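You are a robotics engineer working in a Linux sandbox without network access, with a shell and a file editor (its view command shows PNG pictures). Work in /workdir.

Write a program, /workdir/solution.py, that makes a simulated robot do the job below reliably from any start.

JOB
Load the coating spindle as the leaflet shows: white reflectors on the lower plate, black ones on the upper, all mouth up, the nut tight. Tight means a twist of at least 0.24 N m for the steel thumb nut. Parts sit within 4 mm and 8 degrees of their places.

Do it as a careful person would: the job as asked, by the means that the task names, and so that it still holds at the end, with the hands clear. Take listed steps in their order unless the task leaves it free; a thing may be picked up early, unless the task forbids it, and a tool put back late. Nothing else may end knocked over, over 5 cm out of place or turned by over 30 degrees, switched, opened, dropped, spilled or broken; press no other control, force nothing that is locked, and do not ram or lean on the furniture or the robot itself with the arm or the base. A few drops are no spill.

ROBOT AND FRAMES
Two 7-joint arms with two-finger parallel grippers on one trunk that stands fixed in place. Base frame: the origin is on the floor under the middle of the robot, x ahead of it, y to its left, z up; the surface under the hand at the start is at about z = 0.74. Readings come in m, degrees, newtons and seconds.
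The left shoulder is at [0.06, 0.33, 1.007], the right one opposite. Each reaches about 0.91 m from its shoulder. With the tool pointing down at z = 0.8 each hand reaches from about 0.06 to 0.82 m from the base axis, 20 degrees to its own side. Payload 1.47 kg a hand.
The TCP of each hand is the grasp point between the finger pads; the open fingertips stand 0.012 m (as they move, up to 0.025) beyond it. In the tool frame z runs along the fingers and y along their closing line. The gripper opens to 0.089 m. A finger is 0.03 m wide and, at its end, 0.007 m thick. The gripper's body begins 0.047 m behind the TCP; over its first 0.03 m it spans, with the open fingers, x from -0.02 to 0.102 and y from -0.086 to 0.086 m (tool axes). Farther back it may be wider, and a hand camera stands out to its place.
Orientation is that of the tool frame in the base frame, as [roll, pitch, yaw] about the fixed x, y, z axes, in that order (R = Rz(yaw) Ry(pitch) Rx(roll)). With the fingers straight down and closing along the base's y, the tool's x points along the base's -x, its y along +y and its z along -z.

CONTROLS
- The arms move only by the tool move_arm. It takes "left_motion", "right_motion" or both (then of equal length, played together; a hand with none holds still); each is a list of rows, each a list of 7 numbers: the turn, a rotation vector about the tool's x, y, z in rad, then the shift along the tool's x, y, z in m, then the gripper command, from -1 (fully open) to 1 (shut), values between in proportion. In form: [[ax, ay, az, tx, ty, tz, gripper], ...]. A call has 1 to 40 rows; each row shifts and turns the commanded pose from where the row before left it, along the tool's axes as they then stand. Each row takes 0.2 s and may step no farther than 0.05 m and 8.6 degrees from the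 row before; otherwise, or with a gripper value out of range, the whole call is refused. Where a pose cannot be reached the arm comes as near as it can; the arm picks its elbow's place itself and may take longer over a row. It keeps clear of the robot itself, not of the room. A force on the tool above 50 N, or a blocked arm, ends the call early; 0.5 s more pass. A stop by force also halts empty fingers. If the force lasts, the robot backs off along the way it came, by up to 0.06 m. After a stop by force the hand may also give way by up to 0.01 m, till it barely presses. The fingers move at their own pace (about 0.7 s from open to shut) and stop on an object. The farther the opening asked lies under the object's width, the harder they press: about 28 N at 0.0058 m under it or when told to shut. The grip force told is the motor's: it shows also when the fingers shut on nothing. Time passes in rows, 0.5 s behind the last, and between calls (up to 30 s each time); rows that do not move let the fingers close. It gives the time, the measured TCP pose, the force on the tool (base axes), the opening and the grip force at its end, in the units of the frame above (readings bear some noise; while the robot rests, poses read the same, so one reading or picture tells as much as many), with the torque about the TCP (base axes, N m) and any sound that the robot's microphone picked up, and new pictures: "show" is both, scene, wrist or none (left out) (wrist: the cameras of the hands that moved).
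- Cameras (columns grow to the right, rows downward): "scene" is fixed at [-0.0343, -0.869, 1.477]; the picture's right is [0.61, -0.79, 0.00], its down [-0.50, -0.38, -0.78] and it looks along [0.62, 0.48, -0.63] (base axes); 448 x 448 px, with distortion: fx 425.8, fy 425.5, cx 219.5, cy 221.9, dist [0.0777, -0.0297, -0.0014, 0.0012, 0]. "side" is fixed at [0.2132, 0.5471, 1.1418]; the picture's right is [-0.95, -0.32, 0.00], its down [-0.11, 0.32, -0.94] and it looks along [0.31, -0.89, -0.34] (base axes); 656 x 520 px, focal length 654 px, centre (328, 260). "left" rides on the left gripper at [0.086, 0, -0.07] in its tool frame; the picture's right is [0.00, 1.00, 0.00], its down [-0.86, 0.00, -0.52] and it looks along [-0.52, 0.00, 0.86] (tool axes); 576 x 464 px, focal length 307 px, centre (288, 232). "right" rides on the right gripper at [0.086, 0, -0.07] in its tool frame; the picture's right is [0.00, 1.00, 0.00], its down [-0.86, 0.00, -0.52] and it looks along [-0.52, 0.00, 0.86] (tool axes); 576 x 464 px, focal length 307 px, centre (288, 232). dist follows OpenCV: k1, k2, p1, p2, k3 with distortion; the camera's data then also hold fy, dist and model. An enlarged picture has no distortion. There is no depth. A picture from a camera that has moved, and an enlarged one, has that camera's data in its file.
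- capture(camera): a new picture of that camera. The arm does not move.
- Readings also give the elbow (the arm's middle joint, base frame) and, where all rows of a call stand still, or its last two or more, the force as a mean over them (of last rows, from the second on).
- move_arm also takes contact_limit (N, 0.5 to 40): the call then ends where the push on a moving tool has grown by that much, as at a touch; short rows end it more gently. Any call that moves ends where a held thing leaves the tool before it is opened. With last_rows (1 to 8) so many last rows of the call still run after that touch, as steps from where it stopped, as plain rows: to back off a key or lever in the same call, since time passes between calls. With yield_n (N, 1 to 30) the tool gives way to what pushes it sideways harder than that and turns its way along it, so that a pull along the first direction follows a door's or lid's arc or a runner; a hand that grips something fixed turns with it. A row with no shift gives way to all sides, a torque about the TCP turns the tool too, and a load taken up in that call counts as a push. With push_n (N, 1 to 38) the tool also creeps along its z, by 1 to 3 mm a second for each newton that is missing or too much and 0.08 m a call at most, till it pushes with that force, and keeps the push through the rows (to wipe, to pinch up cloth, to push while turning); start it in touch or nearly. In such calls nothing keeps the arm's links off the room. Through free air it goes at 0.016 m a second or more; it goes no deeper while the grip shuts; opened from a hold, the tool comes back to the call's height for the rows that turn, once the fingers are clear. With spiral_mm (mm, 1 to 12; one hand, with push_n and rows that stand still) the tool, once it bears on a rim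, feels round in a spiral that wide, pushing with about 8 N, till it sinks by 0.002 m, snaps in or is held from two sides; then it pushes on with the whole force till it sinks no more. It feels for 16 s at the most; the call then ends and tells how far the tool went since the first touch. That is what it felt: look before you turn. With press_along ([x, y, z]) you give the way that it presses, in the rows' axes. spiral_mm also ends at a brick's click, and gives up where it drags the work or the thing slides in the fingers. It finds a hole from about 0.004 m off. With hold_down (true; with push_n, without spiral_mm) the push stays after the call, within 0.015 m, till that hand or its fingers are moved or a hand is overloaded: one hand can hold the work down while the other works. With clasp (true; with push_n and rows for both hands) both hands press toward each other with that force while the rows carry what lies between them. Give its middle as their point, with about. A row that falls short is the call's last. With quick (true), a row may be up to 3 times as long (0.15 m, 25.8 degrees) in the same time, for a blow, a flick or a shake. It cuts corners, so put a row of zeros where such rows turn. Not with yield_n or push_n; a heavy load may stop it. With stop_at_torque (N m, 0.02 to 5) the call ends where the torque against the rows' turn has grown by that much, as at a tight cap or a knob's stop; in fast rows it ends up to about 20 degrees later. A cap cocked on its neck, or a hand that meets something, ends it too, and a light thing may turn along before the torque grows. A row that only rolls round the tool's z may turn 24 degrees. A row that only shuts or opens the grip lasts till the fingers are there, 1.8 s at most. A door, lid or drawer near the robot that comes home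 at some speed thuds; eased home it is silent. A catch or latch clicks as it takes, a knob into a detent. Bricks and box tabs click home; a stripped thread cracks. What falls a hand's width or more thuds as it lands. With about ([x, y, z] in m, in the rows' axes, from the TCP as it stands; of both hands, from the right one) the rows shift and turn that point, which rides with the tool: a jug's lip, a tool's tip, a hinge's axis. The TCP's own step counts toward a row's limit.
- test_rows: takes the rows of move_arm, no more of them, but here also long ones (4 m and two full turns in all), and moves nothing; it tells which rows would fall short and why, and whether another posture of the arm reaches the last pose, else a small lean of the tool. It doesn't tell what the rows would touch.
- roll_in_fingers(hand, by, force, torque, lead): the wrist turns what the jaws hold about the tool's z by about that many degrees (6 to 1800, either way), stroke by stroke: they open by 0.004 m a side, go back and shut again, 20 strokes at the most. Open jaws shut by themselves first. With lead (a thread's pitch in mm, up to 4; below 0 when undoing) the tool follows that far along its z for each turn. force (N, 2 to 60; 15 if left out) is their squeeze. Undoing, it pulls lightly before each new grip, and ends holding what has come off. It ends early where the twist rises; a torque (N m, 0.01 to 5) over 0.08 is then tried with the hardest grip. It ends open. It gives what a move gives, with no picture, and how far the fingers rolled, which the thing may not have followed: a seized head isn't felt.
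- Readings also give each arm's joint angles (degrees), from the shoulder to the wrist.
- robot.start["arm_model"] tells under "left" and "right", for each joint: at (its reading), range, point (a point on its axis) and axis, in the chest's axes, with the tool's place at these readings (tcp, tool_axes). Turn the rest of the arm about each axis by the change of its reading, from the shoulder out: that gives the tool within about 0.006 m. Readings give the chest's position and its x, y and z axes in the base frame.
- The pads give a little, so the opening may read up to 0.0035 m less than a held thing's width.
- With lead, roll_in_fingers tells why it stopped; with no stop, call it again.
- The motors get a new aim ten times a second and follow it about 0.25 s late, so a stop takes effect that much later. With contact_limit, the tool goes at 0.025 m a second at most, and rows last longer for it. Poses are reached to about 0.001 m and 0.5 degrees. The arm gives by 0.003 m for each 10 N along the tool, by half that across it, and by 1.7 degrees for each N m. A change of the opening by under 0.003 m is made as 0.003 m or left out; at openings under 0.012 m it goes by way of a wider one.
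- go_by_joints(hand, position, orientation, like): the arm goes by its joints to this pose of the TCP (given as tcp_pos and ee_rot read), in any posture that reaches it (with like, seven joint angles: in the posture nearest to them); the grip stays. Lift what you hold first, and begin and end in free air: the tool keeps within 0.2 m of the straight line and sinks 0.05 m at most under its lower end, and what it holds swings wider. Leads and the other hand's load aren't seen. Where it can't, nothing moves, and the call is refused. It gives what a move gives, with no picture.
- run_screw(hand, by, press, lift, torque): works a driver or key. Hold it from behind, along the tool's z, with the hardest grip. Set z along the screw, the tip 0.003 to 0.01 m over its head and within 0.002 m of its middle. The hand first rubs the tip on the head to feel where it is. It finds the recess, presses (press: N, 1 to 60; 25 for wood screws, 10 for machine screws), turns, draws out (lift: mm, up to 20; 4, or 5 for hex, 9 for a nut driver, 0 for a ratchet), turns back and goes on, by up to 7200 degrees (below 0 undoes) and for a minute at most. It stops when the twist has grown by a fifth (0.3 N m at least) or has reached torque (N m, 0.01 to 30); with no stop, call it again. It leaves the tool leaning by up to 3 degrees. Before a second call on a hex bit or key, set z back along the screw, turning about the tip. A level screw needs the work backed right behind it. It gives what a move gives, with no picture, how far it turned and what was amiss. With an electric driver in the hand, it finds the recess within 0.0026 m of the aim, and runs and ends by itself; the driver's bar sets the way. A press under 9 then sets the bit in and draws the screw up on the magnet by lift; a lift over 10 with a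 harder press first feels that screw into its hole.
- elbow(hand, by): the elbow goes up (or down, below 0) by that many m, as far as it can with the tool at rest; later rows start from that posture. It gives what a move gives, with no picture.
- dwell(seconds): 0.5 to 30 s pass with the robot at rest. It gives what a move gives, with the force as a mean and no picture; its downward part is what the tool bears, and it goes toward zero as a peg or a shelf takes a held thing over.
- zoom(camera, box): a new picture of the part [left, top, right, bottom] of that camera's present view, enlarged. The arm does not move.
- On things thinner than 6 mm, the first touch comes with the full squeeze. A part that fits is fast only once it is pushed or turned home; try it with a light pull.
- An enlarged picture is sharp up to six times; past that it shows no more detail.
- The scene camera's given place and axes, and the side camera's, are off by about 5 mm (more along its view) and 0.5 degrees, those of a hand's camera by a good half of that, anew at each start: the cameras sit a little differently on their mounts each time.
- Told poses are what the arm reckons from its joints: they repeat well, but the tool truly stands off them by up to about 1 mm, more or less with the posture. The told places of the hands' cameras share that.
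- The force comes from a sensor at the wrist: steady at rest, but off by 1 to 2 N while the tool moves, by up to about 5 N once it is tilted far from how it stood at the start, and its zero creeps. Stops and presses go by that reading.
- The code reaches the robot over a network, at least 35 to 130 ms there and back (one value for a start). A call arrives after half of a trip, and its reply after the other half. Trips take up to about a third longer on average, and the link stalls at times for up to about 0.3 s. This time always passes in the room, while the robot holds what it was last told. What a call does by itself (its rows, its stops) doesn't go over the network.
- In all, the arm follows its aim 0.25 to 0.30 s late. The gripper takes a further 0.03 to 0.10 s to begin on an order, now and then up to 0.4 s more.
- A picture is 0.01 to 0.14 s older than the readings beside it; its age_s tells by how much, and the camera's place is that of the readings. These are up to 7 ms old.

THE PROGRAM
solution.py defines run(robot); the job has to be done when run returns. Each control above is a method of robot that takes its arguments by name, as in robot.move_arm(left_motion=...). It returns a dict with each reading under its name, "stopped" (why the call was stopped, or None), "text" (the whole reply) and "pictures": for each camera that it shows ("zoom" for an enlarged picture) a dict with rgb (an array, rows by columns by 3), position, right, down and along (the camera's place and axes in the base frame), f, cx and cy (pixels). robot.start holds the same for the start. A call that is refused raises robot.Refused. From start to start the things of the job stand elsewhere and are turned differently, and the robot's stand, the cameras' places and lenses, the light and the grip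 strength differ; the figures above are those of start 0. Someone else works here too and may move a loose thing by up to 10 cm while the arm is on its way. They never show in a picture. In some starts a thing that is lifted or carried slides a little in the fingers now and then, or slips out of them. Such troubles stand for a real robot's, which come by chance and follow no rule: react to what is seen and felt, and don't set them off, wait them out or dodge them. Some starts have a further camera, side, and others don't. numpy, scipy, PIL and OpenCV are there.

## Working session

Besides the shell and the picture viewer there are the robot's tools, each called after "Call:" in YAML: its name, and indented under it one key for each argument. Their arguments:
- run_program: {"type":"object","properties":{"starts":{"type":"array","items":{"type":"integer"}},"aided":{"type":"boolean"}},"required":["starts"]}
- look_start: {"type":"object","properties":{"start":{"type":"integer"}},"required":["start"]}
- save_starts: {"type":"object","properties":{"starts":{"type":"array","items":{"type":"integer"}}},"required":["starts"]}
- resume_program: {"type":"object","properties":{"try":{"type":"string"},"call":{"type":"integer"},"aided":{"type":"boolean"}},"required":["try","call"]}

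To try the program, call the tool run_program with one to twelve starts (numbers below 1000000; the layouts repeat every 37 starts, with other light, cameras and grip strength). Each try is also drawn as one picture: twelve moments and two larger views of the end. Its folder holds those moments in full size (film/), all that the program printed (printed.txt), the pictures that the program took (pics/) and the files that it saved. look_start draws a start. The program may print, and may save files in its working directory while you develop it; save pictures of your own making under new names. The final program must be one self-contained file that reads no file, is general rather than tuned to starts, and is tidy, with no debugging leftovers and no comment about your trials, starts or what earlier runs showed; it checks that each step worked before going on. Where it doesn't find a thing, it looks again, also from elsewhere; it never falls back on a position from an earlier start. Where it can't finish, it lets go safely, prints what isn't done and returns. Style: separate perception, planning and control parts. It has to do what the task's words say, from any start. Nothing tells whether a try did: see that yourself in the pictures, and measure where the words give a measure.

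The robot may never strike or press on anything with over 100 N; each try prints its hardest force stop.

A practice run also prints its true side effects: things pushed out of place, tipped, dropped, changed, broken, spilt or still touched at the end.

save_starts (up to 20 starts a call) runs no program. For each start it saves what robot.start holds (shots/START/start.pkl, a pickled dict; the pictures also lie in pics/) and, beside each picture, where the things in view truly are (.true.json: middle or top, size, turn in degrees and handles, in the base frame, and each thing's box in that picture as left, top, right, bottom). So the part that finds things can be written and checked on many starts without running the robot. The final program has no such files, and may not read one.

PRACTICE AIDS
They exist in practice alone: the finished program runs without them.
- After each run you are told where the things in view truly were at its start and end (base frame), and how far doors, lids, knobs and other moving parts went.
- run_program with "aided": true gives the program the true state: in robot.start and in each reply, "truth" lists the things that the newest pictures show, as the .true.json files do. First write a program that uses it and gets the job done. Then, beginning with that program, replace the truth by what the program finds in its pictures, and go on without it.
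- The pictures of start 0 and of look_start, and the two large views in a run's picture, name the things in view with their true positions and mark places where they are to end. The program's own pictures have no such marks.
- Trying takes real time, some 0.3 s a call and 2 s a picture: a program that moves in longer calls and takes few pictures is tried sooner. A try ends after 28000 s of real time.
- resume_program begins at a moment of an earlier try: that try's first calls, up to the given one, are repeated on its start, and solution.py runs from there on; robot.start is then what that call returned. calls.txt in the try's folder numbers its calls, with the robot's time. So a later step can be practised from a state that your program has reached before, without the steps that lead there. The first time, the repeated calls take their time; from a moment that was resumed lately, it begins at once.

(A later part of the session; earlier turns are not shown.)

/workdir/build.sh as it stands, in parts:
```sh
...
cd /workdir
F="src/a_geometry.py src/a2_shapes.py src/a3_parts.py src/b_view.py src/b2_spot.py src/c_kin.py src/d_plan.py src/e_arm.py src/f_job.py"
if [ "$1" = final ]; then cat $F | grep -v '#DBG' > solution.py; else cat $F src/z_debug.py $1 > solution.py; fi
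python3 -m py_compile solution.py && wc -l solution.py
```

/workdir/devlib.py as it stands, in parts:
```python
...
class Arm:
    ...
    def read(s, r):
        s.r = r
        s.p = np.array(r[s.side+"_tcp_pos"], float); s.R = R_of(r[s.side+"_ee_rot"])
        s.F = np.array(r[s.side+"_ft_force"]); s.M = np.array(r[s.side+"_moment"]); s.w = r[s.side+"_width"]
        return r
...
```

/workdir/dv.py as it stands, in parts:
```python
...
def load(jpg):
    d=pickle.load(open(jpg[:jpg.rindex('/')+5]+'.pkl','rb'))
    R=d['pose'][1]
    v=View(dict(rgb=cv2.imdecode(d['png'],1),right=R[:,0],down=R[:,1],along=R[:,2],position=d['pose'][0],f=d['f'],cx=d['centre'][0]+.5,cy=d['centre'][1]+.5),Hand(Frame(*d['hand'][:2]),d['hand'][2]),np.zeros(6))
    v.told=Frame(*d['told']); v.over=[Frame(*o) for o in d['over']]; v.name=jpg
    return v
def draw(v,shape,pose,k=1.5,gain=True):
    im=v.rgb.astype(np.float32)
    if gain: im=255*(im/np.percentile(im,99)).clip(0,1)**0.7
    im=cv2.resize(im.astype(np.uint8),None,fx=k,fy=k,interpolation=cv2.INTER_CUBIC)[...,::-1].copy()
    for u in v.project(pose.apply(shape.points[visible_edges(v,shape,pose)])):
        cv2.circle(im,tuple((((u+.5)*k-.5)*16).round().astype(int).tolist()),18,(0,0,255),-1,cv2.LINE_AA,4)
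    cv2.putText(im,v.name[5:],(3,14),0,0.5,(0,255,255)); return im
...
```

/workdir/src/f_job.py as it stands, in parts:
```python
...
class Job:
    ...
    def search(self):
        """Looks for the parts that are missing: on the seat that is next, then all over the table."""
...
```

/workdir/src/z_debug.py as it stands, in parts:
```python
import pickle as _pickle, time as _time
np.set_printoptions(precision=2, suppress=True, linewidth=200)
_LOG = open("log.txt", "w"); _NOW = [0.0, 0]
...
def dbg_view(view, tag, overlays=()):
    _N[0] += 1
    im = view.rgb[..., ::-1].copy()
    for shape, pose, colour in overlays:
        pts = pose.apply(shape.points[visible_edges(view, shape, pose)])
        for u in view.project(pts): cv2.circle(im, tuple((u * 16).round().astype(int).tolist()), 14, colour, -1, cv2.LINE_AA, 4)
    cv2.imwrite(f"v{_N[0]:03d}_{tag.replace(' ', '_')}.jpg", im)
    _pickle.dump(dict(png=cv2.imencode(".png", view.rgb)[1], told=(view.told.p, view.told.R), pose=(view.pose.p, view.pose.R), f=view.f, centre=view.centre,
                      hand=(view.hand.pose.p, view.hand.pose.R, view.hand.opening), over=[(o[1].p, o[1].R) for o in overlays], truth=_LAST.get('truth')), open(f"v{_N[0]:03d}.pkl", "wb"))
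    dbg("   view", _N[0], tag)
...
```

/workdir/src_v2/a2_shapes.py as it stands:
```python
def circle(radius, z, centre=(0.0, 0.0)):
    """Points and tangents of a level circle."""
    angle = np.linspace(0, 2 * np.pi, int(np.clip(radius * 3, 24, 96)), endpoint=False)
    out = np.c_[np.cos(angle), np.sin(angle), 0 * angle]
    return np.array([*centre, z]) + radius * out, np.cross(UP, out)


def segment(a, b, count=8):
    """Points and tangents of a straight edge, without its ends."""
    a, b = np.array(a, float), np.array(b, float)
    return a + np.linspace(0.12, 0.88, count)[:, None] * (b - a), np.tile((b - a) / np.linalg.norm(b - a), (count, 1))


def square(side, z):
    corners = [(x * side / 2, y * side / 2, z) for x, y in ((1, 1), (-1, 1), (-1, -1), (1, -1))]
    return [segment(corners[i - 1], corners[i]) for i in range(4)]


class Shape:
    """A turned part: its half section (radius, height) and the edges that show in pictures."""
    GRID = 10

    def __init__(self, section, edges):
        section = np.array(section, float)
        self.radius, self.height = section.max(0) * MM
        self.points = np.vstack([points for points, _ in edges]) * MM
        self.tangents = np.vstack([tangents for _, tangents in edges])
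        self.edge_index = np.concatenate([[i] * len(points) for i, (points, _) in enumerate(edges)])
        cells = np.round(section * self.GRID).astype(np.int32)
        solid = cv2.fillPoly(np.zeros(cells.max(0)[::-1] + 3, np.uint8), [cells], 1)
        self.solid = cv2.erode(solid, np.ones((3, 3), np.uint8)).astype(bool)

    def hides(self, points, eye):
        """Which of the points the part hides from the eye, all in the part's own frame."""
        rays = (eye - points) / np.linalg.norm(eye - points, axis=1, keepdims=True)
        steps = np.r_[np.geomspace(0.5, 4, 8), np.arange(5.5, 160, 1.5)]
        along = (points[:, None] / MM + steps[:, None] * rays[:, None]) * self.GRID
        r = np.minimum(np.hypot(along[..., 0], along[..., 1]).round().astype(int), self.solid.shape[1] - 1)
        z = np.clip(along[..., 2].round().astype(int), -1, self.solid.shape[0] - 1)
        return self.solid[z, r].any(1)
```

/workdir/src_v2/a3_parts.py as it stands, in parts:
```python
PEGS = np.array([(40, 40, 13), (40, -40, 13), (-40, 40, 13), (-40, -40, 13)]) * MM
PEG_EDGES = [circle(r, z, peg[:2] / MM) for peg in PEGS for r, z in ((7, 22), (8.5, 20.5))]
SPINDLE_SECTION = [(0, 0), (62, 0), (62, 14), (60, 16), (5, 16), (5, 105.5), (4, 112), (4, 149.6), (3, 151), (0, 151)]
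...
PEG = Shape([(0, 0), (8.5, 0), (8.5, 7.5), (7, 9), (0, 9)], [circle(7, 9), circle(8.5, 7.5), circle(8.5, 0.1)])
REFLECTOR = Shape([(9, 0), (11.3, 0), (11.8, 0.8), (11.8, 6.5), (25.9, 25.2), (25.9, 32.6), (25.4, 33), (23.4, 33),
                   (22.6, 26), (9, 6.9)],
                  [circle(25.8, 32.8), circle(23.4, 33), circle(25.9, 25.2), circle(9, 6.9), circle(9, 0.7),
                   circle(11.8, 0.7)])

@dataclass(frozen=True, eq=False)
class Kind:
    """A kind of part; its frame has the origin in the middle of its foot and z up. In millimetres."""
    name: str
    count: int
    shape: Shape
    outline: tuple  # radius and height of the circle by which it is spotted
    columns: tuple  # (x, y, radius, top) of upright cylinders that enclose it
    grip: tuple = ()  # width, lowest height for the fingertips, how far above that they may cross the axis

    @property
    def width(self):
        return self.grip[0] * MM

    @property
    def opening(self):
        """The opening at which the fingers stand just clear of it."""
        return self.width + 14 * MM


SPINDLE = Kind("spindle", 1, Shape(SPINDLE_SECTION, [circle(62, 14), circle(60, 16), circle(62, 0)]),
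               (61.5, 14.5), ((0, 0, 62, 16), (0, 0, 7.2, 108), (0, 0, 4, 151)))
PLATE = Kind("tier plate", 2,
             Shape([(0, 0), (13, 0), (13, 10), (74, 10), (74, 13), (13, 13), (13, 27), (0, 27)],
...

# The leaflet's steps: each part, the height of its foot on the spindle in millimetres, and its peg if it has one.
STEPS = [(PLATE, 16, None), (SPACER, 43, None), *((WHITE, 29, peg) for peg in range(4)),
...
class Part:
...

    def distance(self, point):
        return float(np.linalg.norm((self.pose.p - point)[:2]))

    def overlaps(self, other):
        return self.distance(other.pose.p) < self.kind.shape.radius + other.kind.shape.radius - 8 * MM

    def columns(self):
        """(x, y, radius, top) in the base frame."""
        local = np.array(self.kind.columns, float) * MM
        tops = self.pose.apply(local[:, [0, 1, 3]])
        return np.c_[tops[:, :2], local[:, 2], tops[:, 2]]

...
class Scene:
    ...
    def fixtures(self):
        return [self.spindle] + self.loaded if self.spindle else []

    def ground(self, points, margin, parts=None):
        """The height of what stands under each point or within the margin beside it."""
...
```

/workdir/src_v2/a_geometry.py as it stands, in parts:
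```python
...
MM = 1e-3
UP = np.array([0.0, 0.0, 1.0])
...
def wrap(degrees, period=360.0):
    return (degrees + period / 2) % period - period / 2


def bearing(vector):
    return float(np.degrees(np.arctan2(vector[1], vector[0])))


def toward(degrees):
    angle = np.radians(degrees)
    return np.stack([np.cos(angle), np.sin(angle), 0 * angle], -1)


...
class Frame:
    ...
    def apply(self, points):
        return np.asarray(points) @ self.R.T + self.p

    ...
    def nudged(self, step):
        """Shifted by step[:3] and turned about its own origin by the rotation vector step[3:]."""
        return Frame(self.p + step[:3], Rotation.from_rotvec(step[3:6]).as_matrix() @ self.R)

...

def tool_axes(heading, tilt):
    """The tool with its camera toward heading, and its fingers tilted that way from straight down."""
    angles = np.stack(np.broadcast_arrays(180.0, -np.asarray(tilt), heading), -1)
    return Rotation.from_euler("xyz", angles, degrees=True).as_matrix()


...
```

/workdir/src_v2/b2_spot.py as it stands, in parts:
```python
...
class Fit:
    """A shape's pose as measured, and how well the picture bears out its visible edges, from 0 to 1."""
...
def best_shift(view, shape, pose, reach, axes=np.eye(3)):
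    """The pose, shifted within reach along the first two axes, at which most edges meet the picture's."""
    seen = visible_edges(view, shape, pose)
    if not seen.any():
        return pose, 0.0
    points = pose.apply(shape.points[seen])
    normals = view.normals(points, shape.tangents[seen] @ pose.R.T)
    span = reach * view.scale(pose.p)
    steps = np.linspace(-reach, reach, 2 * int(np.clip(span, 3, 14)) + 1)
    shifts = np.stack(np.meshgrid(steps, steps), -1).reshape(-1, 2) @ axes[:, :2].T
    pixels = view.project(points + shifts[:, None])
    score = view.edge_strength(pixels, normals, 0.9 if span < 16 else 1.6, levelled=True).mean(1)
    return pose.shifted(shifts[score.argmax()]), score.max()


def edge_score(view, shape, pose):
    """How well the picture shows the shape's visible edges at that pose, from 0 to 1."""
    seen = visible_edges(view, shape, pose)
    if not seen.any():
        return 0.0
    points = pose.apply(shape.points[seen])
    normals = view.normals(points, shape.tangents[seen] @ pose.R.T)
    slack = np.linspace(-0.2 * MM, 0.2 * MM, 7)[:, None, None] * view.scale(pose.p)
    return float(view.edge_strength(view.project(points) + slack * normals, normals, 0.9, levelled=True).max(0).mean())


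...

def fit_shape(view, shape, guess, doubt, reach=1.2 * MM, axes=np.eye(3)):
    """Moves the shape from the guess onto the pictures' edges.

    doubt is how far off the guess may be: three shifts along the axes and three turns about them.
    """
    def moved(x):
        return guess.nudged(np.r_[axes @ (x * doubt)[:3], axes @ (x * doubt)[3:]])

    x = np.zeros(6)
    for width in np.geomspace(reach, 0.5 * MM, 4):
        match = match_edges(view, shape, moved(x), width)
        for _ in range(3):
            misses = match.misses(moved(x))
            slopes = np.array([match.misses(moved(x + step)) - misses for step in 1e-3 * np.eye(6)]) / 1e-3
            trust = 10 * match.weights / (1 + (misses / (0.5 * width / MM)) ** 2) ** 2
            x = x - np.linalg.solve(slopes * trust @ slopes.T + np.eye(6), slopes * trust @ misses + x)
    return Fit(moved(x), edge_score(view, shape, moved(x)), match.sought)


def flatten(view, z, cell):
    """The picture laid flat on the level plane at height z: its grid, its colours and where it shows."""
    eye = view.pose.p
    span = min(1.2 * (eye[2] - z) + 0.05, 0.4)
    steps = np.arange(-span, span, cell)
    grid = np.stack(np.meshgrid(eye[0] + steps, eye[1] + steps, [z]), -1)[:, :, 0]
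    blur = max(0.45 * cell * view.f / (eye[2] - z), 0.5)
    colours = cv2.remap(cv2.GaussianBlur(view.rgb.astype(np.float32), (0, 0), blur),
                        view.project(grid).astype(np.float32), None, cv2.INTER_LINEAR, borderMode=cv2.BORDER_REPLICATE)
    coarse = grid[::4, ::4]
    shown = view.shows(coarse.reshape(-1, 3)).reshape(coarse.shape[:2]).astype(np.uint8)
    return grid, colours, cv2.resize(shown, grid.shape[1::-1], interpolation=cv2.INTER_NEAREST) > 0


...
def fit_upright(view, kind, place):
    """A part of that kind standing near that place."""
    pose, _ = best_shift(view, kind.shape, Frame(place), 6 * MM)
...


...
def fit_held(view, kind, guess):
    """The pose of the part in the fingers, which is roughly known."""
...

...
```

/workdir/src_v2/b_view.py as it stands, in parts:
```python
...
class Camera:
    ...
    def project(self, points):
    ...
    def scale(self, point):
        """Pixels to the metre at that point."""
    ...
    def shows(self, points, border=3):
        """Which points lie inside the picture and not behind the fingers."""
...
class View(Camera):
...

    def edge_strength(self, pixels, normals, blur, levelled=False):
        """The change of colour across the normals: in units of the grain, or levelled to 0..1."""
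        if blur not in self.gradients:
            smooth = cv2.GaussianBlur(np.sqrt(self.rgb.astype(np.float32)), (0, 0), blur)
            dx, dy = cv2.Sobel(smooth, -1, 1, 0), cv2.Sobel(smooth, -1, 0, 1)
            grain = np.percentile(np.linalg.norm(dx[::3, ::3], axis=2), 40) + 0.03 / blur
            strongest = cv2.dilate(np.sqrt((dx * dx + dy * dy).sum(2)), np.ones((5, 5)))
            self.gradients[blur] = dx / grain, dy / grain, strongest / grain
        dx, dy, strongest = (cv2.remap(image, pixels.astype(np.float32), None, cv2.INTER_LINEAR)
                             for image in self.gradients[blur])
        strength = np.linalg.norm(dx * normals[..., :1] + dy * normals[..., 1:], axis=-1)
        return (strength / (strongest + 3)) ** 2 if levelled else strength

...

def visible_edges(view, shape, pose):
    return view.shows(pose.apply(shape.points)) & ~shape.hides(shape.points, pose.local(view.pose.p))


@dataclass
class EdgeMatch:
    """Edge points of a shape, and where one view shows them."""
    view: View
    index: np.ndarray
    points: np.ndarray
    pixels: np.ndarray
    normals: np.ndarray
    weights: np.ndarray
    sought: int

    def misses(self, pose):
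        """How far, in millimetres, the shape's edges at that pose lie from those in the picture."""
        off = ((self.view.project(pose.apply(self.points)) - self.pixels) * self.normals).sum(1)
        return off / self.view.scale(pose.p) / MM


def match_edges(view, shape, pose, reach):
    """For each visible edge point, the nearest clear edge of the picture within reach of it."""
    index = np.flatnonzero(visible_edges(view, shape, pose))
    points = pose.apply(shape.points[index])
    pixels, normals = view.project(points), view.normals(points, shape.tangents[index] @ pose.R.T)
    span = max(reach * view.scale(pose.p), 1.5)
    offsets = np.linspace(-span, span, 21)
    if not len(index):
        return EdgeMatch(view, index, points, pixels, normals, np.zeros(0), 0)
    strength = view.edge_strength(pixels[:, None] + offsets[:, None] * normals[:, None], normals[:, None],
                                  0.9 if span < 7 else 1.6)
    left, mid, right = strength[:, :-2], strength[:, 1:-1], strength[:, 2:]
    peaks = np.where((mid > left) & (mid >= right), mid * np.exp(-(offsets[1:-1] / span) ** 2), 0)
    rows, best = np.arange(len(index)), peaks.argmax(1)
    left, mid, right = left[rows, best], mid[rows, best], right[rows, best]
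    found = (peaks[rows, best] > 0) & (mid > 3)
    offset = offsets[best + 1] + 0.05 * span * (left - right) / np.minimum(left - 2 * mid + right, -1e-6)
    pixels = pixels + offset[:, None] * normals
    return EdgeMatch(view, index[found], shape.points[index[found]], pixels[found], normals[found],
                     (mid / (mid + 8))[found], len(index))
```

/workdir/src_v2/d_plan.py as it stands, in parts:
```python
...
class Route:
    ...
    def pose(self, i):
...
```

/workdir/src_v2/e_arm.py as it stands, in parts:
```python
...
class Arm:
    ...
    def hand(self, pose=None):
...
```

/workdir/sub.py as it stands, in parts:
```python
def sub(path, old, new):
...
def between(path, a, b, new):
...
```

View /workdir/m.png

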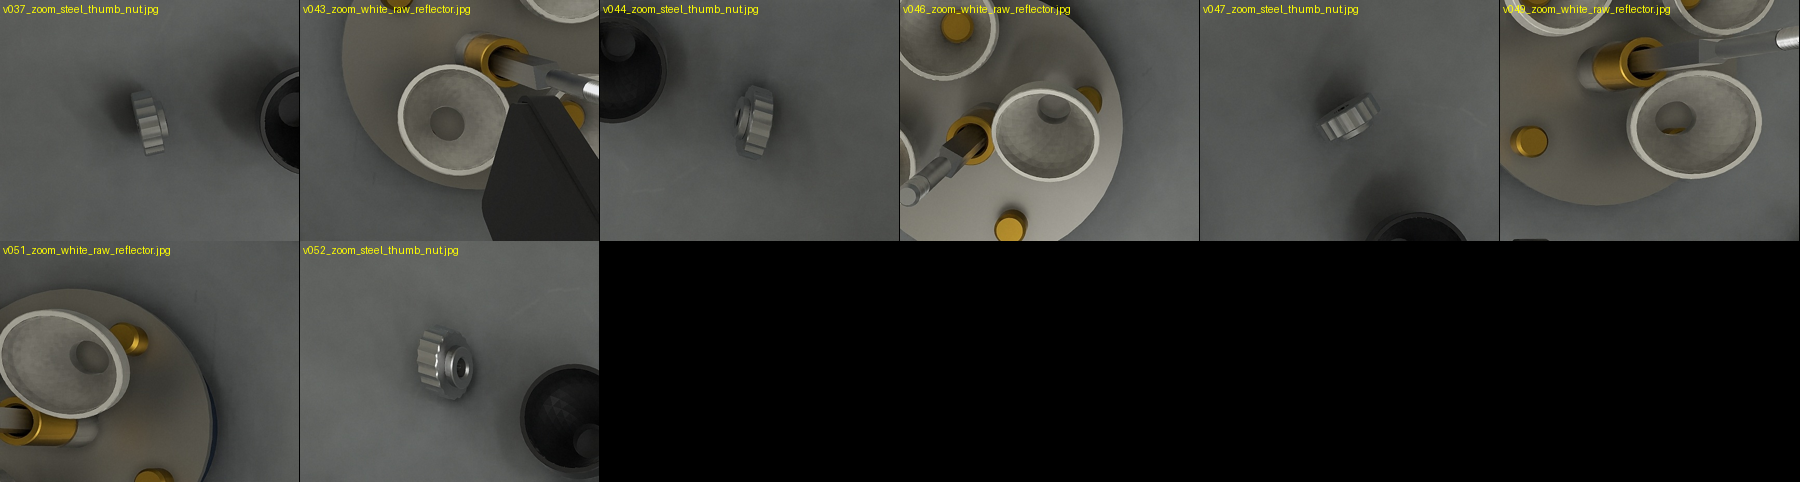

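```bash
cd /workdir && python3 - <<'E'
from sub import *
between('src/a_geometry.py','def tool_axes','\n\n\n' if 0 else None,'''def tool_axes(heading, tilt, roll=0.0):
    """The tool with its camera toward heading, and its fingers tilted that way from straight down."""
    angles = np.stack(np.broadcast_arrays(180.0 + roll, -np.asarray(tilt), heading), -1)
    return Rotation.from_euler("xyz", angles, degrees=True).as_matrix()


def attitude(R):
    """The heading, the tilt and the roll of the tool."""
    roll, pitch, heading = Rotation.from_matrix(R).as_euler("xyz", degrees=True)
    return heading, -pitch, wrap(roll - 180)
''')
between('src/a2_shapes.py','class Shape:','    def hides','''class Shape:
    """A turned part: its half section (radius, height), the edges that show in pictures, and its smooth walls."""
    GRID = 10

    def __init__(self, section, edges, walls=()):
        self.section, self.walls = np.array(section) * MM, np.array(walls).reshape(-1, 2, 2) * MM
        self.radius, self.height = self.section.max(0)
        self.middle = self.height / 2 * UP
        self.points = np.vstack([points for points, _ in edges]) * MM
        self.tangents = np.vstack([tangents for _, tangents in edges])
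        cells = np.round(np.array(section) * self.GRID).astype(np.int32)
        solid = cv2.fillPoly(np.zeros(cells.max(0)[::-1] + 3, np.uint8), [cells], 1)
        self.solid = cv2.erode(solid, np.ones((3, 3), np.uint8)).astype(bool)

    def edges(self, eye):
        """Points and tangents of the edges and of the walls' outlines that show, all in the part's own frame."""
        edges = [(self.points, self.tangents)]
        for (r0, z0), (r1, z1) in self.walls:
            grazing = (r0 + (eye[2] - z0) * (r1 - r0) / (z1 - z0)) / (np.hypot(*eye[:2]) + 1e-9)
            for side in (-1, 1) if abs(grazing) < 0.95 else ():
                out = toward(bearing(eye) + side * np.degrees(np.arccos(grazing)))
                edges.append(segment(r0 * out + z0 * UP, r1 * out + z1 * UP, int((z1 - z0) / (2 * MM)) + 1))
        points, tangents = (np.vstack(each) for each in zip(*edges))
        shown = ~self.hides(points, eye)
        return points[shown], tangents[shown]

    def depth(self, lean):
        """How far the part reaches below its origin when it leans that much."""
        lean = np.radians(np.asarray(lean))[..., None]
        return (self.section[:, 0] * np.abs(np.sin(lean)) - self.section[:, 1] * np.cos(lean)).max(-1)

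''')
between('src/a3_parts.py','REFLECTOR = Shape(','# The leaflet\'s steps','''REFLECTOR = Shape([(9, 0), (11.3, 0), (11.8, 0.8), (11.8, 6.5), (19.5, 15), (25.9, 25.2), (25.9, 32.6), (25.4, 33),
                   (23.4, 33), (22.6, 26), (9, 6.9)],
                  [circle(25.8, 32.8), circle(23.4, 33), circle(25.9, 25.2), circle(9, 6.9), circle(9, 0.7),
                   circle(11.8, 0.7)],
                  [((11.8, 0.8), (11.8, 6.5)), ((11.8, 6.5), (19.5, 15)), ((19.5, 15), (25.9, 25.2)),
                   ((25.9, 25.2), (25.9, 32.6))])
PLATE_SECTION = [(0, 0), (13, 0), (13, 10), (74, 10), (74, 13), (13, 13), (13, 27), (0, 27)]
ROUND_PLATE = Shape(PLATE_SECTION, [circle(74, 13), circle(13, 27), circle(74, 10), circle(13, 0)])


@dataclass(frozen=True, eq=False)
class Kind:
    """A kind of part; its frame has the origin in the middle of its foot and z up. In millimetres."""
    name: str
    count: int
    shape: Shape
    outline: tuple  # radius and height of the circle by which it is spotted
    columns: tuple  # (x, y, radius, top) of upright cylinders that enclose it
    band: tuple = ()  # width, lower and upper end of the wall by which it is held
    grip: tuple = ()  # when it stands upright: lowest height of the fingertips, how far over that they cross its axis
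    rests: tuple = ()  # the leans in which it comes to rest, each with the slant from which it falls into that lean

    @property
    def width(self):
        return self.band[0] * MM

    @property
    def opening(self):
        """The opening at which the fingers stand just clear of it."""
        return self.width + 14 * MM

    @property
    def pinch(self):
        return (self.band[1] + self.band[2]) / 2 * MM * UP

    @property
    def round_shape(self):
        """Its shape without what changes as it turns about its axis."""
        return ROUND_PLATE if self is PLATE else self.shape

    @property
    def reversible(self):
        return self in (SPACER, RING)


SPINDLE = Kind("spindle", 1, Shape(SPINDLE_SECTION, [circle(62, 14), circle(60, 16), circle(62, 0)]),
               outline=(61.5, 14.5), columns=((0, 0, 62, 16), (0, 0, 7.2, 108), (0, 0, 4, 151)))
PLATE = Kind("tier plate", 2, Shape(PLATE_SECTION, [circle(74, 13), circle(13, 27), *square(10.9, 27), *PEG_EDGES]),
             outline=(74, 13), columns=((0, 0, 74, 13), (0, 0, 13, 27), *((*peg[:2] / MM, 8.5, 22) for peg in PEGS)),
             band=(26, 13, 27), grip=(14.7, 3), rests=((0, 6),))
SPACER = Kind("brass spacer", 2,
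              Shape([(7.7, 1), (8.7, 0), (11.4, 0), (12, 0.6), (12, 21.4), (11.4, 22), (8.7, 22), (7.7, 21)],
                    [circle(12, 21.4), circle(8.7, 22), circle(7.7, 21), circle(12, 0.6), circle(8.7, 0)],
                    [((12, 0.6), (12, 21.4))]),
              outline=(12, 21.4), columns=((0, 0, 12, 22),),
              band=(24, 1, 21), grip=(4, 4), rests=((0, 22), (90, 20)))
WHITE = Kind("white reflector", 4, REFLECTOR, outline=(25.8, 32.8), columns=((0, 0, 26, 33),),
             band=(52, 25, 33), grip=(12, 12), rests=((0, 10), (70, 32), (180, 20)))
BLACK = replace(WHITE, name="black reflector")
SHIELD = Kind("shield disc", 1,
              Shape([(4.4, 0), (45, 0), (45, 1.6), (44.6, 2), (13, 2), (13, 13.4), (12.4, 14), (4.4, 14)],
                    [circle(45, 1.6), circle(12.7, 13.7), circle(4.4, 14), circle(4.4, 0)]),
              outline=(45, 1.6), columns=((0, 0, 45, 2), (0, 0, 13, 14)),
              band=(26, 2, 13.5), grip=(3.4, 2.5), rests=((0, 15),))
RING = Kind("lot ring", 1,
            Shape([(4.5, 1), (5.5, 0), (16.5, 0), (17, 0.5), (17, 9.5), (16.5, 10), (5.5, 10), (4.5, 9)],
                  [circle(17, 9.5), circle(5.5, 10), circle(4.5, 9), circle(17, 0.5), circle(5.5, 0)],
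                  [((17, 0.5), (17, 9.5))]),
            outline=(17, 9.5), columns=((0, 0, 17, 10),),
            band=(34, 0.5, 9.5), grip=(1.5, 2), rests=((0, 40), (90, 8)))
NUT = Kind("thumb nut", 1,
           Shape([(4.15, 1), (5.2, 0), (9, 0), (9, 4.5), (15.5, 4.5), (15.5, 14), (4.15, 14)],
                 [circle(15.4, 13.8), circle(4.15, 14), circle(15.5, 4.5), circle(8.9, 0.2), circle(4.6, 0.5)],
                 [((15.5, 4.5), (15.5, 14)), ((9, 0), (9, 4.5))]),
           outline=(15.4, 13.8), columns=((0, 0, 16, 14),),
           band=(31.5, 4.5, 14), grip=(3.5, 2.5), rests=((0, 32), (90, 12), (180, 30)))
KINDS = (SPINDLE, PLATE, SPACER, WHITE, BLACK, SHIELD, RING, NUT)

''')
sub('src/a3_parts.py','''    def distance(self, point):
        return float(np.linalg.norm((self.pose.p - point)[:2]))

    def overlaps(self, other):
        return self.distance(other.pose.p) <''','''    @property
    def middle(self):
        return self.pose.apply(self.kind.shape.middle)

    @property
    def bottom(self):
        return self.pose.p[2] - self.kind.shape.depth(self.pose.lean)

    def distance(self, point):
        return float(np.linalg.norm((self.middle - point)[:2]))

    def overlaps(self, other):
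        return self.distance(other.middle) <''')
sub('src/a3_parts.py','''        local = np.array(self.kind.columns, float) * MM
''','''        if self.pose.lean > 5:
            points = self.pose.apply(self.kind.shape.points)
            return np.array([[*self.middle[:2], np.hypot(*(points - self.middle).T[:2]).max(), points[:, 2].max()]])
        local = np.array(self.kind.columns, float) * MM
''')
between('src/a3_parts.py','    def hides(self, points, eye):\n        """Which points the spindle',None,'''    def hides(self, points, eye, parts=None, margin=0.0):
        """Which points the leaflet or the parts hide from the eye; unless told, the spindle and its load."""
        rays = points[:, None] + np.linspace(0.01, 0.8, 40)[:, None] ** 1.5 * (eye - points)[:, None]
        return (self.ground(rays, margin, parts or self.fixtures()) > rays[..., 2]).any(1)
''')
# views
sub('src/b_view.py','''    def edge_strength(''','''    def shrunk(self, factor):
        view = copy(self)
        view.rgb, view.gradients = cv2.resize(self.rgb, None, fx=factor, fy=factor, interpolation=cv2.INTER_AREA), {}
        view.f, view.centre, view.size = self.f * factor, (self.centre + 0.5) * factor - 0.5, np.array(view.rgb.shape[1::-1])
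        return view

    def edge_strength(''')
between('src/b_view.py','def visible_edges','@dataclass\nclass EdgeMatch','''def visible_edges(view, shape, pose):
    """The shape's edge points that the view shows, in the shape's frame, and the edges' normals in the picture."""
    points, tangents = shape.edges(pose.local(view.pose.p))
    shown = view.shows(pose.apply(points))
    return points[shown], view.normals(pose.apply(points[shown]), tangents[shown] @ pose.R.T)


''')
sub('src/b_view.py','    index: np.ndarray\n','')
between('src/b_view.py','    index = np.flatnonzero(visible_edges','    strength = view.edge_strength(pixels[:, None]','''    points, normals = visible_edges(view, shape, pose)
    pixels, span = view.project(pose.apply(points)), max(reach * view.scale(pose.p), 1.5)
    offsets = np.linspace(-span, span, 21)
    if not len(points):
        return EdgeMatch(view, points, pixels, normals, np.zeros(0), 0)
''')
sub('src/b_view.py','np.arange(len(index))','np.arange(len(points))')
between('src/b_view.py','    return EdgeMatch(view, index[found]',None,'''    return EdgeMatch(view, points[found], pixels[found], normals[found], (mid / (mid + 8))[found], len(points))
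''')
sub('src/b2_spot.py','''    seen = visible_edges(view, shape, pose)
    if not seen.any():
        return pose, 0.0
    points = pose.apply(shape.points[seen])
    normals = view.normals(points, shape.tangents[seen] @ pose.R.T)
''','''    points, normals = visible_edges(view, shape, pose)
    if not len(points):
        return pose, 0.0
''')
sub('src/b2_spot.py','view.project(points + shifts[:, None])','view.project(pose.apply(points) + shifts[:, None])')
sub('src/b2_spot.py','''    seen = visible_edges(view, shape, pose)
    if not seen.any():
        return 0.0
    points = pose.apply(shape.points[seen])
    normals = view.normals(points, shape.tangents[seen] @ pose.R.T)
''','''    points, normals = visible_edges(view, shape, pose)
    if not len(points):
        return 0.0
''')
sub('src/b2_spot.py','''    return float(view.edge_strength(view.project(points) + slack * normals, normals, 0.9, levelled=True).max(0).mean())''','''    pixels = view.project(pose.apply(points)) + slack * normals
    return float(view.edge_strength(pixels, normals, 0.9, levelled=True).max(0).mean())''')
between('src/b2_spot.py','def fit_shape','def flatten','''def fit_shape(views, shape, guess, doubt, reach=1.2 * MM, axes=np.eye(3)):
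    """Moves the shape from the guess onto the pictures' edges; the fit is as good as in the worst of them.

    doubt is how far off the guess may be: three shifts along the axes and three turns about them.
    """
    def moved(x):
        return guess.nudged(np.r_[axes @ (x * doubt)[:3], axes @ (x * doubt)[3:]])

    def misses_at(x):
        return np.concatenate([match.misses(moved(x)) for match in matches])

    x = np.zeros(6)
    for width in np.geomspace(reach, 0.5 * MM, 4 + int(reach / MM / 2)):
        matches = [match_edges(view, shape, moved(x), width) for view in views]
        weights = np.concatenate([match.weights for match in matches])
        for _ in range(3):
            misses = misses_at(x)
            slopes = np.array([misses_at(x + step) - misses for step in 1e-3 * np.eye(6)]) / 1e-3
            trust = 10 * weights / (1 + (misses / (0.5 * width / MM)) ** 2) ** 2
            x = x - np.linalg.solve(slopes * trust @ slopes.T + np.eye(6), slopes * trust @ misses + x)
    return Fit(moved(x), min(edge_score(view, shape, moved(x)) for view in views), min(match.sought for match in matches))


''')
import re
s=open('src/b2_spot.py').read(); s=re.sub(r'fit_shape\(view, ','fit_shape([view], ',s); open('src/b2_spot.py','w').write(s)
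sub('src/z_debug.py','pose.apply(shape.points[visible_edges(view, shape, pose)])','pose.apply(visible_edges(view, shape, pose)[0])')
sub('dv.py','pose.apply(shape.points[visible_edges(v,shape,pose)])','pose.apply(visible_edges(v,shape,pose)[0])')
sub('dv.py','np.set_printoptions','dbg=lambda *a:0\nnp.set_printoptions')
E
cat > t_fits.py <<'E'
from dv import *
import collections,re
K={k.name.replace(' ','_'):k for k in KINDS}
S=collections.defaultdict(list)
for f in sorted(glob.glob('runs/021_start*/v*.jpg')):
    m=re.search(r'v\d+_(held|pick|seated)_(.*).jpg',f)
    if not m or ('start6' in f and int(f.split('/v')[1][:3])>73): continue
    v=load(f); k=K[m[2]]; g=v.over[0]
    old=Fit(g,0,0)
    fit=fit_held(v,k,g) if m[1]=='held' else fit_upright(v,k,g.p)
    S[m[1],m[2]].append(np.r_[fit.score,v.hand.pose.R.T@(fit.pose.p-g.p)*1000,np.degrees(np.arccos(min(1,fit.pose.R[:,2]@g.R[:,2])))])
for key,a in sorted(S.items()):
    a=np.array(a); print(key,len(a),'score',np.sort(a[:,0])[[0,min(1,len(a)-1),len(a)//2,-1]],'shift mean',a[:,1:4].mean(0),'max',np.abs(a[:,1:]).max(0))
E
time python3 t_fits.py; for t in held seen seated; do echo $t; cat runs/021_start{1,7,12,17,19}/log.txt | grep -E "^.{14,18}$t \[" | awk '{print $(NF-("'$t'"!="seen"))}' | sort -n | head -12 | tr '\n' ' '; done
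```

```text
('held', 'black_reflector') 27 score [0.22 0.23 0.64 0.7 ] shift mean [-0.04 -0.01  0.02] max [0.12 0.1  0.06 0.19]
('held', 'brass_spacer') 12 score [0.66 0.67 0.71 0.75] shift mean [ 0.06 -0.01 -0.04] max [0.18 0.04 0.12 0.12]
('held', 'lot_ring') 6 score [0.66 0.69 0.7  0.72] shift mean [ 0.   -0.   -0.01] max [0.09 0.01 0.07 0.16]
('held', 'shield_disc') 6 score [0.58 0.61 0.63 0.68] shift mean [-0.    0.    0.01] max [0.1  0.02 0.08 0.07]
('held', 'thumb_nut') 13 score [0.33 0.39 0.48 0.59] shift mean [ 0.2   0.01 -0.17] max [1.63 0.08 1.88 1.  ]
('held', 'tier_plate') 15 score [0.43 0.45 0.52 0.62] shift mean [-0.07 -0.01  0.05] max [0.51 0.09 0.69 0.8 ]
('held', 'white_reflector') 24 score [0.58 0.59 0.64 0.7 ] shift mean [ 0.03  0.   -0.03] max [1.38 0.03 1.12 1.01]
('pick', 'black_reflector') 25 score [0.45 0.5  0.55 0.65] shift mean [ 0.   -0.01 -0.  ] max [0.03 0.05 0.01 0.  ]
('pick', 'brass_spacer') 12 score [0.49 0.53 0.62 0.64] shift mean [-0.01 -0.01 -0.01] max [0.11 0.13 0.07 0.  ]
('pick', 'lot_ring') 6 score [0.66 0.68 0.71 0.74] shift mean [ 0.02 -0.01  0.  ] max [0.06 0.03 0.01 0.  ]
('pick', 'shield_disc') 7 score [0.5  0.51 0.54 0.58] shift mean [ 0.02 -0.01  0.  ] max [0.15 0.03 0.   0.  ]
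('pick', 'thumb_nut') 10 score [0.59 0.59 0.65 0.68] shift mean [ 0.02 -0.02 -0.01] max [0.08 0.16 0.07 0.  ]
('pick', 'tier_plate') 14 score [0.14 0.57 0.61 0.66] shift mean [-0.44  0.23 -0.32] max [6.36 3.3  4.45 0.  ]
('pick', 'white_reflector') 25 score [0.63 0.65 0.69 0.73] shift mean [ 0.01 -0.01 -0.  ] max [0.06 0.05 0.03 0.  ]
('seated', 'black_reflector') 24 score [0.47 0.53 0.59 0.63] shift mean [-0.01 -0.   -0.  ] max [0.13 0.05 0.   0.  ]
('seated', 'brass_spacer') 12 score [0.45 0.45 0.53 0.6 ] shift mean [-0.01  0.06 -0.01] max [0.14 0.37 0.1  0.  ]
('seated', 'lot_ring') 6 score [0.61 0.62 0.63 0.67] shift mean [-0.   -0.03 -0.  ] max [0.03 0.06 0.01 0.  ]
('seated', 'shield_disc') 6 score [0.57 0.62 0.63 0.64] shift mean [ 0.02 -0.    0.  ] max [0.07 0.02 0.01 0.  ]
('seated', 'tier_plate') 12 score [0.47 0.49 0.53 0.54] shift mean [-0.  0. -0.] max [0.04 0.04 0.03 0.  ]
('seated', 'white_reflector') 24 score [0.53 0.53 0.62 0.7 ] shift mean [-0. -0. -0.] max [0.1  0.07 0.03 0.  ]
held
0.25 0.28 0.37 0.42 0.42 0.43 0.44 0.44 0.44 0.45 0.45 0.47 seen
0.45 0.49 0.49 0.50 0.51 0.51 0.51 0.52 0.53 0.53 0.53 0.54 seated
0.43 0.44 0.45 0.47 0.49 0.49 0.49 0.50 0.51 0.51 0.52 0.52 
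real	0m13.154s
user	0m12.047s
sys	0m1.375s
```

```bash
cd /workdir && for s in 1 7 12 17 19 6; do echo == $s; awk '/ held \[/{ if ($(NF-1)<0.40) f=8 } f>0 && !/ view |travel|  leg|settle/ {print; f--}' runs/021_start$s/log.txt | cut -c1-150 | head -$([ $s = 6 ] && echo 0 || echo 18); done; grep -n "held \[" runs/021_start*/log.txt | sed 's/\[/ /g; s/\]/ /g' | awk '{for(i=1;i<=NF;i++) if($i=="held"){x=$(i+1);z=$(i+3);p=$(i+5)}; if (x*x+z*z>4 || p*p>4) print $1,$2,$3,x,z,p,$(NF-1)}' | grep -v start6
```

```text
== 1
 324.6 #233    held [ 0.2  -0.21  0.38 -0.01 -0.08 -0.  ] world [ 0.19  0.23 -0.38 -0.02  0.08  0.  ] 0.25 159
 324.6 #235    held [-0.25 -0.11 -6.63  0.    0.37  0.  ] world [-0.26  0.1   6.63  0.03 -0.37  0.  ] 0.63 144
 324.6 #236    mark [-0.5  -0.28 -0.    0.   -0.    0.  ] 0.74 61
 326.2 #237    TRUTH black raw reflector [ 700. -301.  879.] yaw 170.00 tilt 0 from tcp [-0.04  0.21 11.6 ]
 327.3 #238    TRUTH black raw reflector [ 700. -301.  846.] yaw 170.00 tilt 0 from tcp [-0.21 -0.11 11.3 ]
 328.5 #239    TRUTH black raw reflector [ 701. -301.  833.] yaw 170.00 tilt 0 from tcp [ 0.58  0.04 11.6 ]
 328.5 #239    descend False [ 0.18 -0.31 -1.07] [-0.3, 0.0, 1.7] 16.60 49.70
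 330.8 #242    seated [-0.12 -0.97  0.  ] 1.47 0.59 220
== 7
 428.0 #313    held [ -0.53  -0.49  -2.9    0.03 -10.27   0.04] world [-2.44 -0.15  1.72 -2.64  9.92  0.01] 0.37 65
 429.4 #314    TRUTH steel thumb nut [ 657. -159.  785.] yaw -146.00 tilt 0 from tcp [-10.52   0.16  23.74]
 431.8 #315    TRUTH steel thumb nut [ 657. -159.  747.] yaw -146.00 tilt 0 from tcp [-10.58  -0.29  24.28]
 431.8 #315    descend False [ 0.2  -0.22 -2.46] [-0.6, -0.7, 3.7] 20.70 31.30
 433.3 #316 PICK thumb nut [ 656.01 -159.08  740.  ] tilt 0.00 15.00 -10.00 loads True
 438.2 #320    seen [ 0.45  0.11 -0.    0.   -0.   16.97] 0.69
 442.2 #322    descend False [-0.06 -0.03 -0.67] [0.0, -0.1, -0.6] 0.00 45.60
 443.8 #323    grasp thumb nut w 31.30 20.50 [0.2, -0.3, 0.0]
== 12
 377.9 #305    held [-3.65  0.36  7.82 -0.04 11.08 -0.03] world [  2.77   0.6   -8.16   3.74 -10.43   0.04] 0.28 75
 378.9 #306    TRUTH steel thumb nut [ 523. -248.  784.] yaw 117.00 tilt 0 from tcp [-10.55  -0.59  23.73]
 381.6 #307    TRUTH steel thumb nut [ 523. -248.  747.] yaw 118.00 tilt 0 from tcp [-10.31  -0.97  23.68]
 381.6 #307    descend True [ 0.56 -0.39 -2.24] [0.4, -0.7, 0.4] 27.10 31.60
 382.6 #308 PICK thumb nut [ 522.86 -248.39  740.  ] tilt 0.00 10.00 -5.00 loads True
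 384.1 #309       straight to 2
 385.0 #310       straight to 4
 386.3 #311       straight to 6
== 17
== 19
== 6
runs/021_start1/log.txt:340: 324.6 #235 -0.25 -6.63 0.37 0.63
runs/021_start12/log.txt:468: 377.9 #305 -3.65 7.82 11.08 0.28
runs/021_start17/log.txt:461: 398.3 #310 -0.46 -1.5 -10.26 0.44
runs/021_start7/log.txt:471: 428.0 #313 -0.53 -2.9 -10.27 0.37
```

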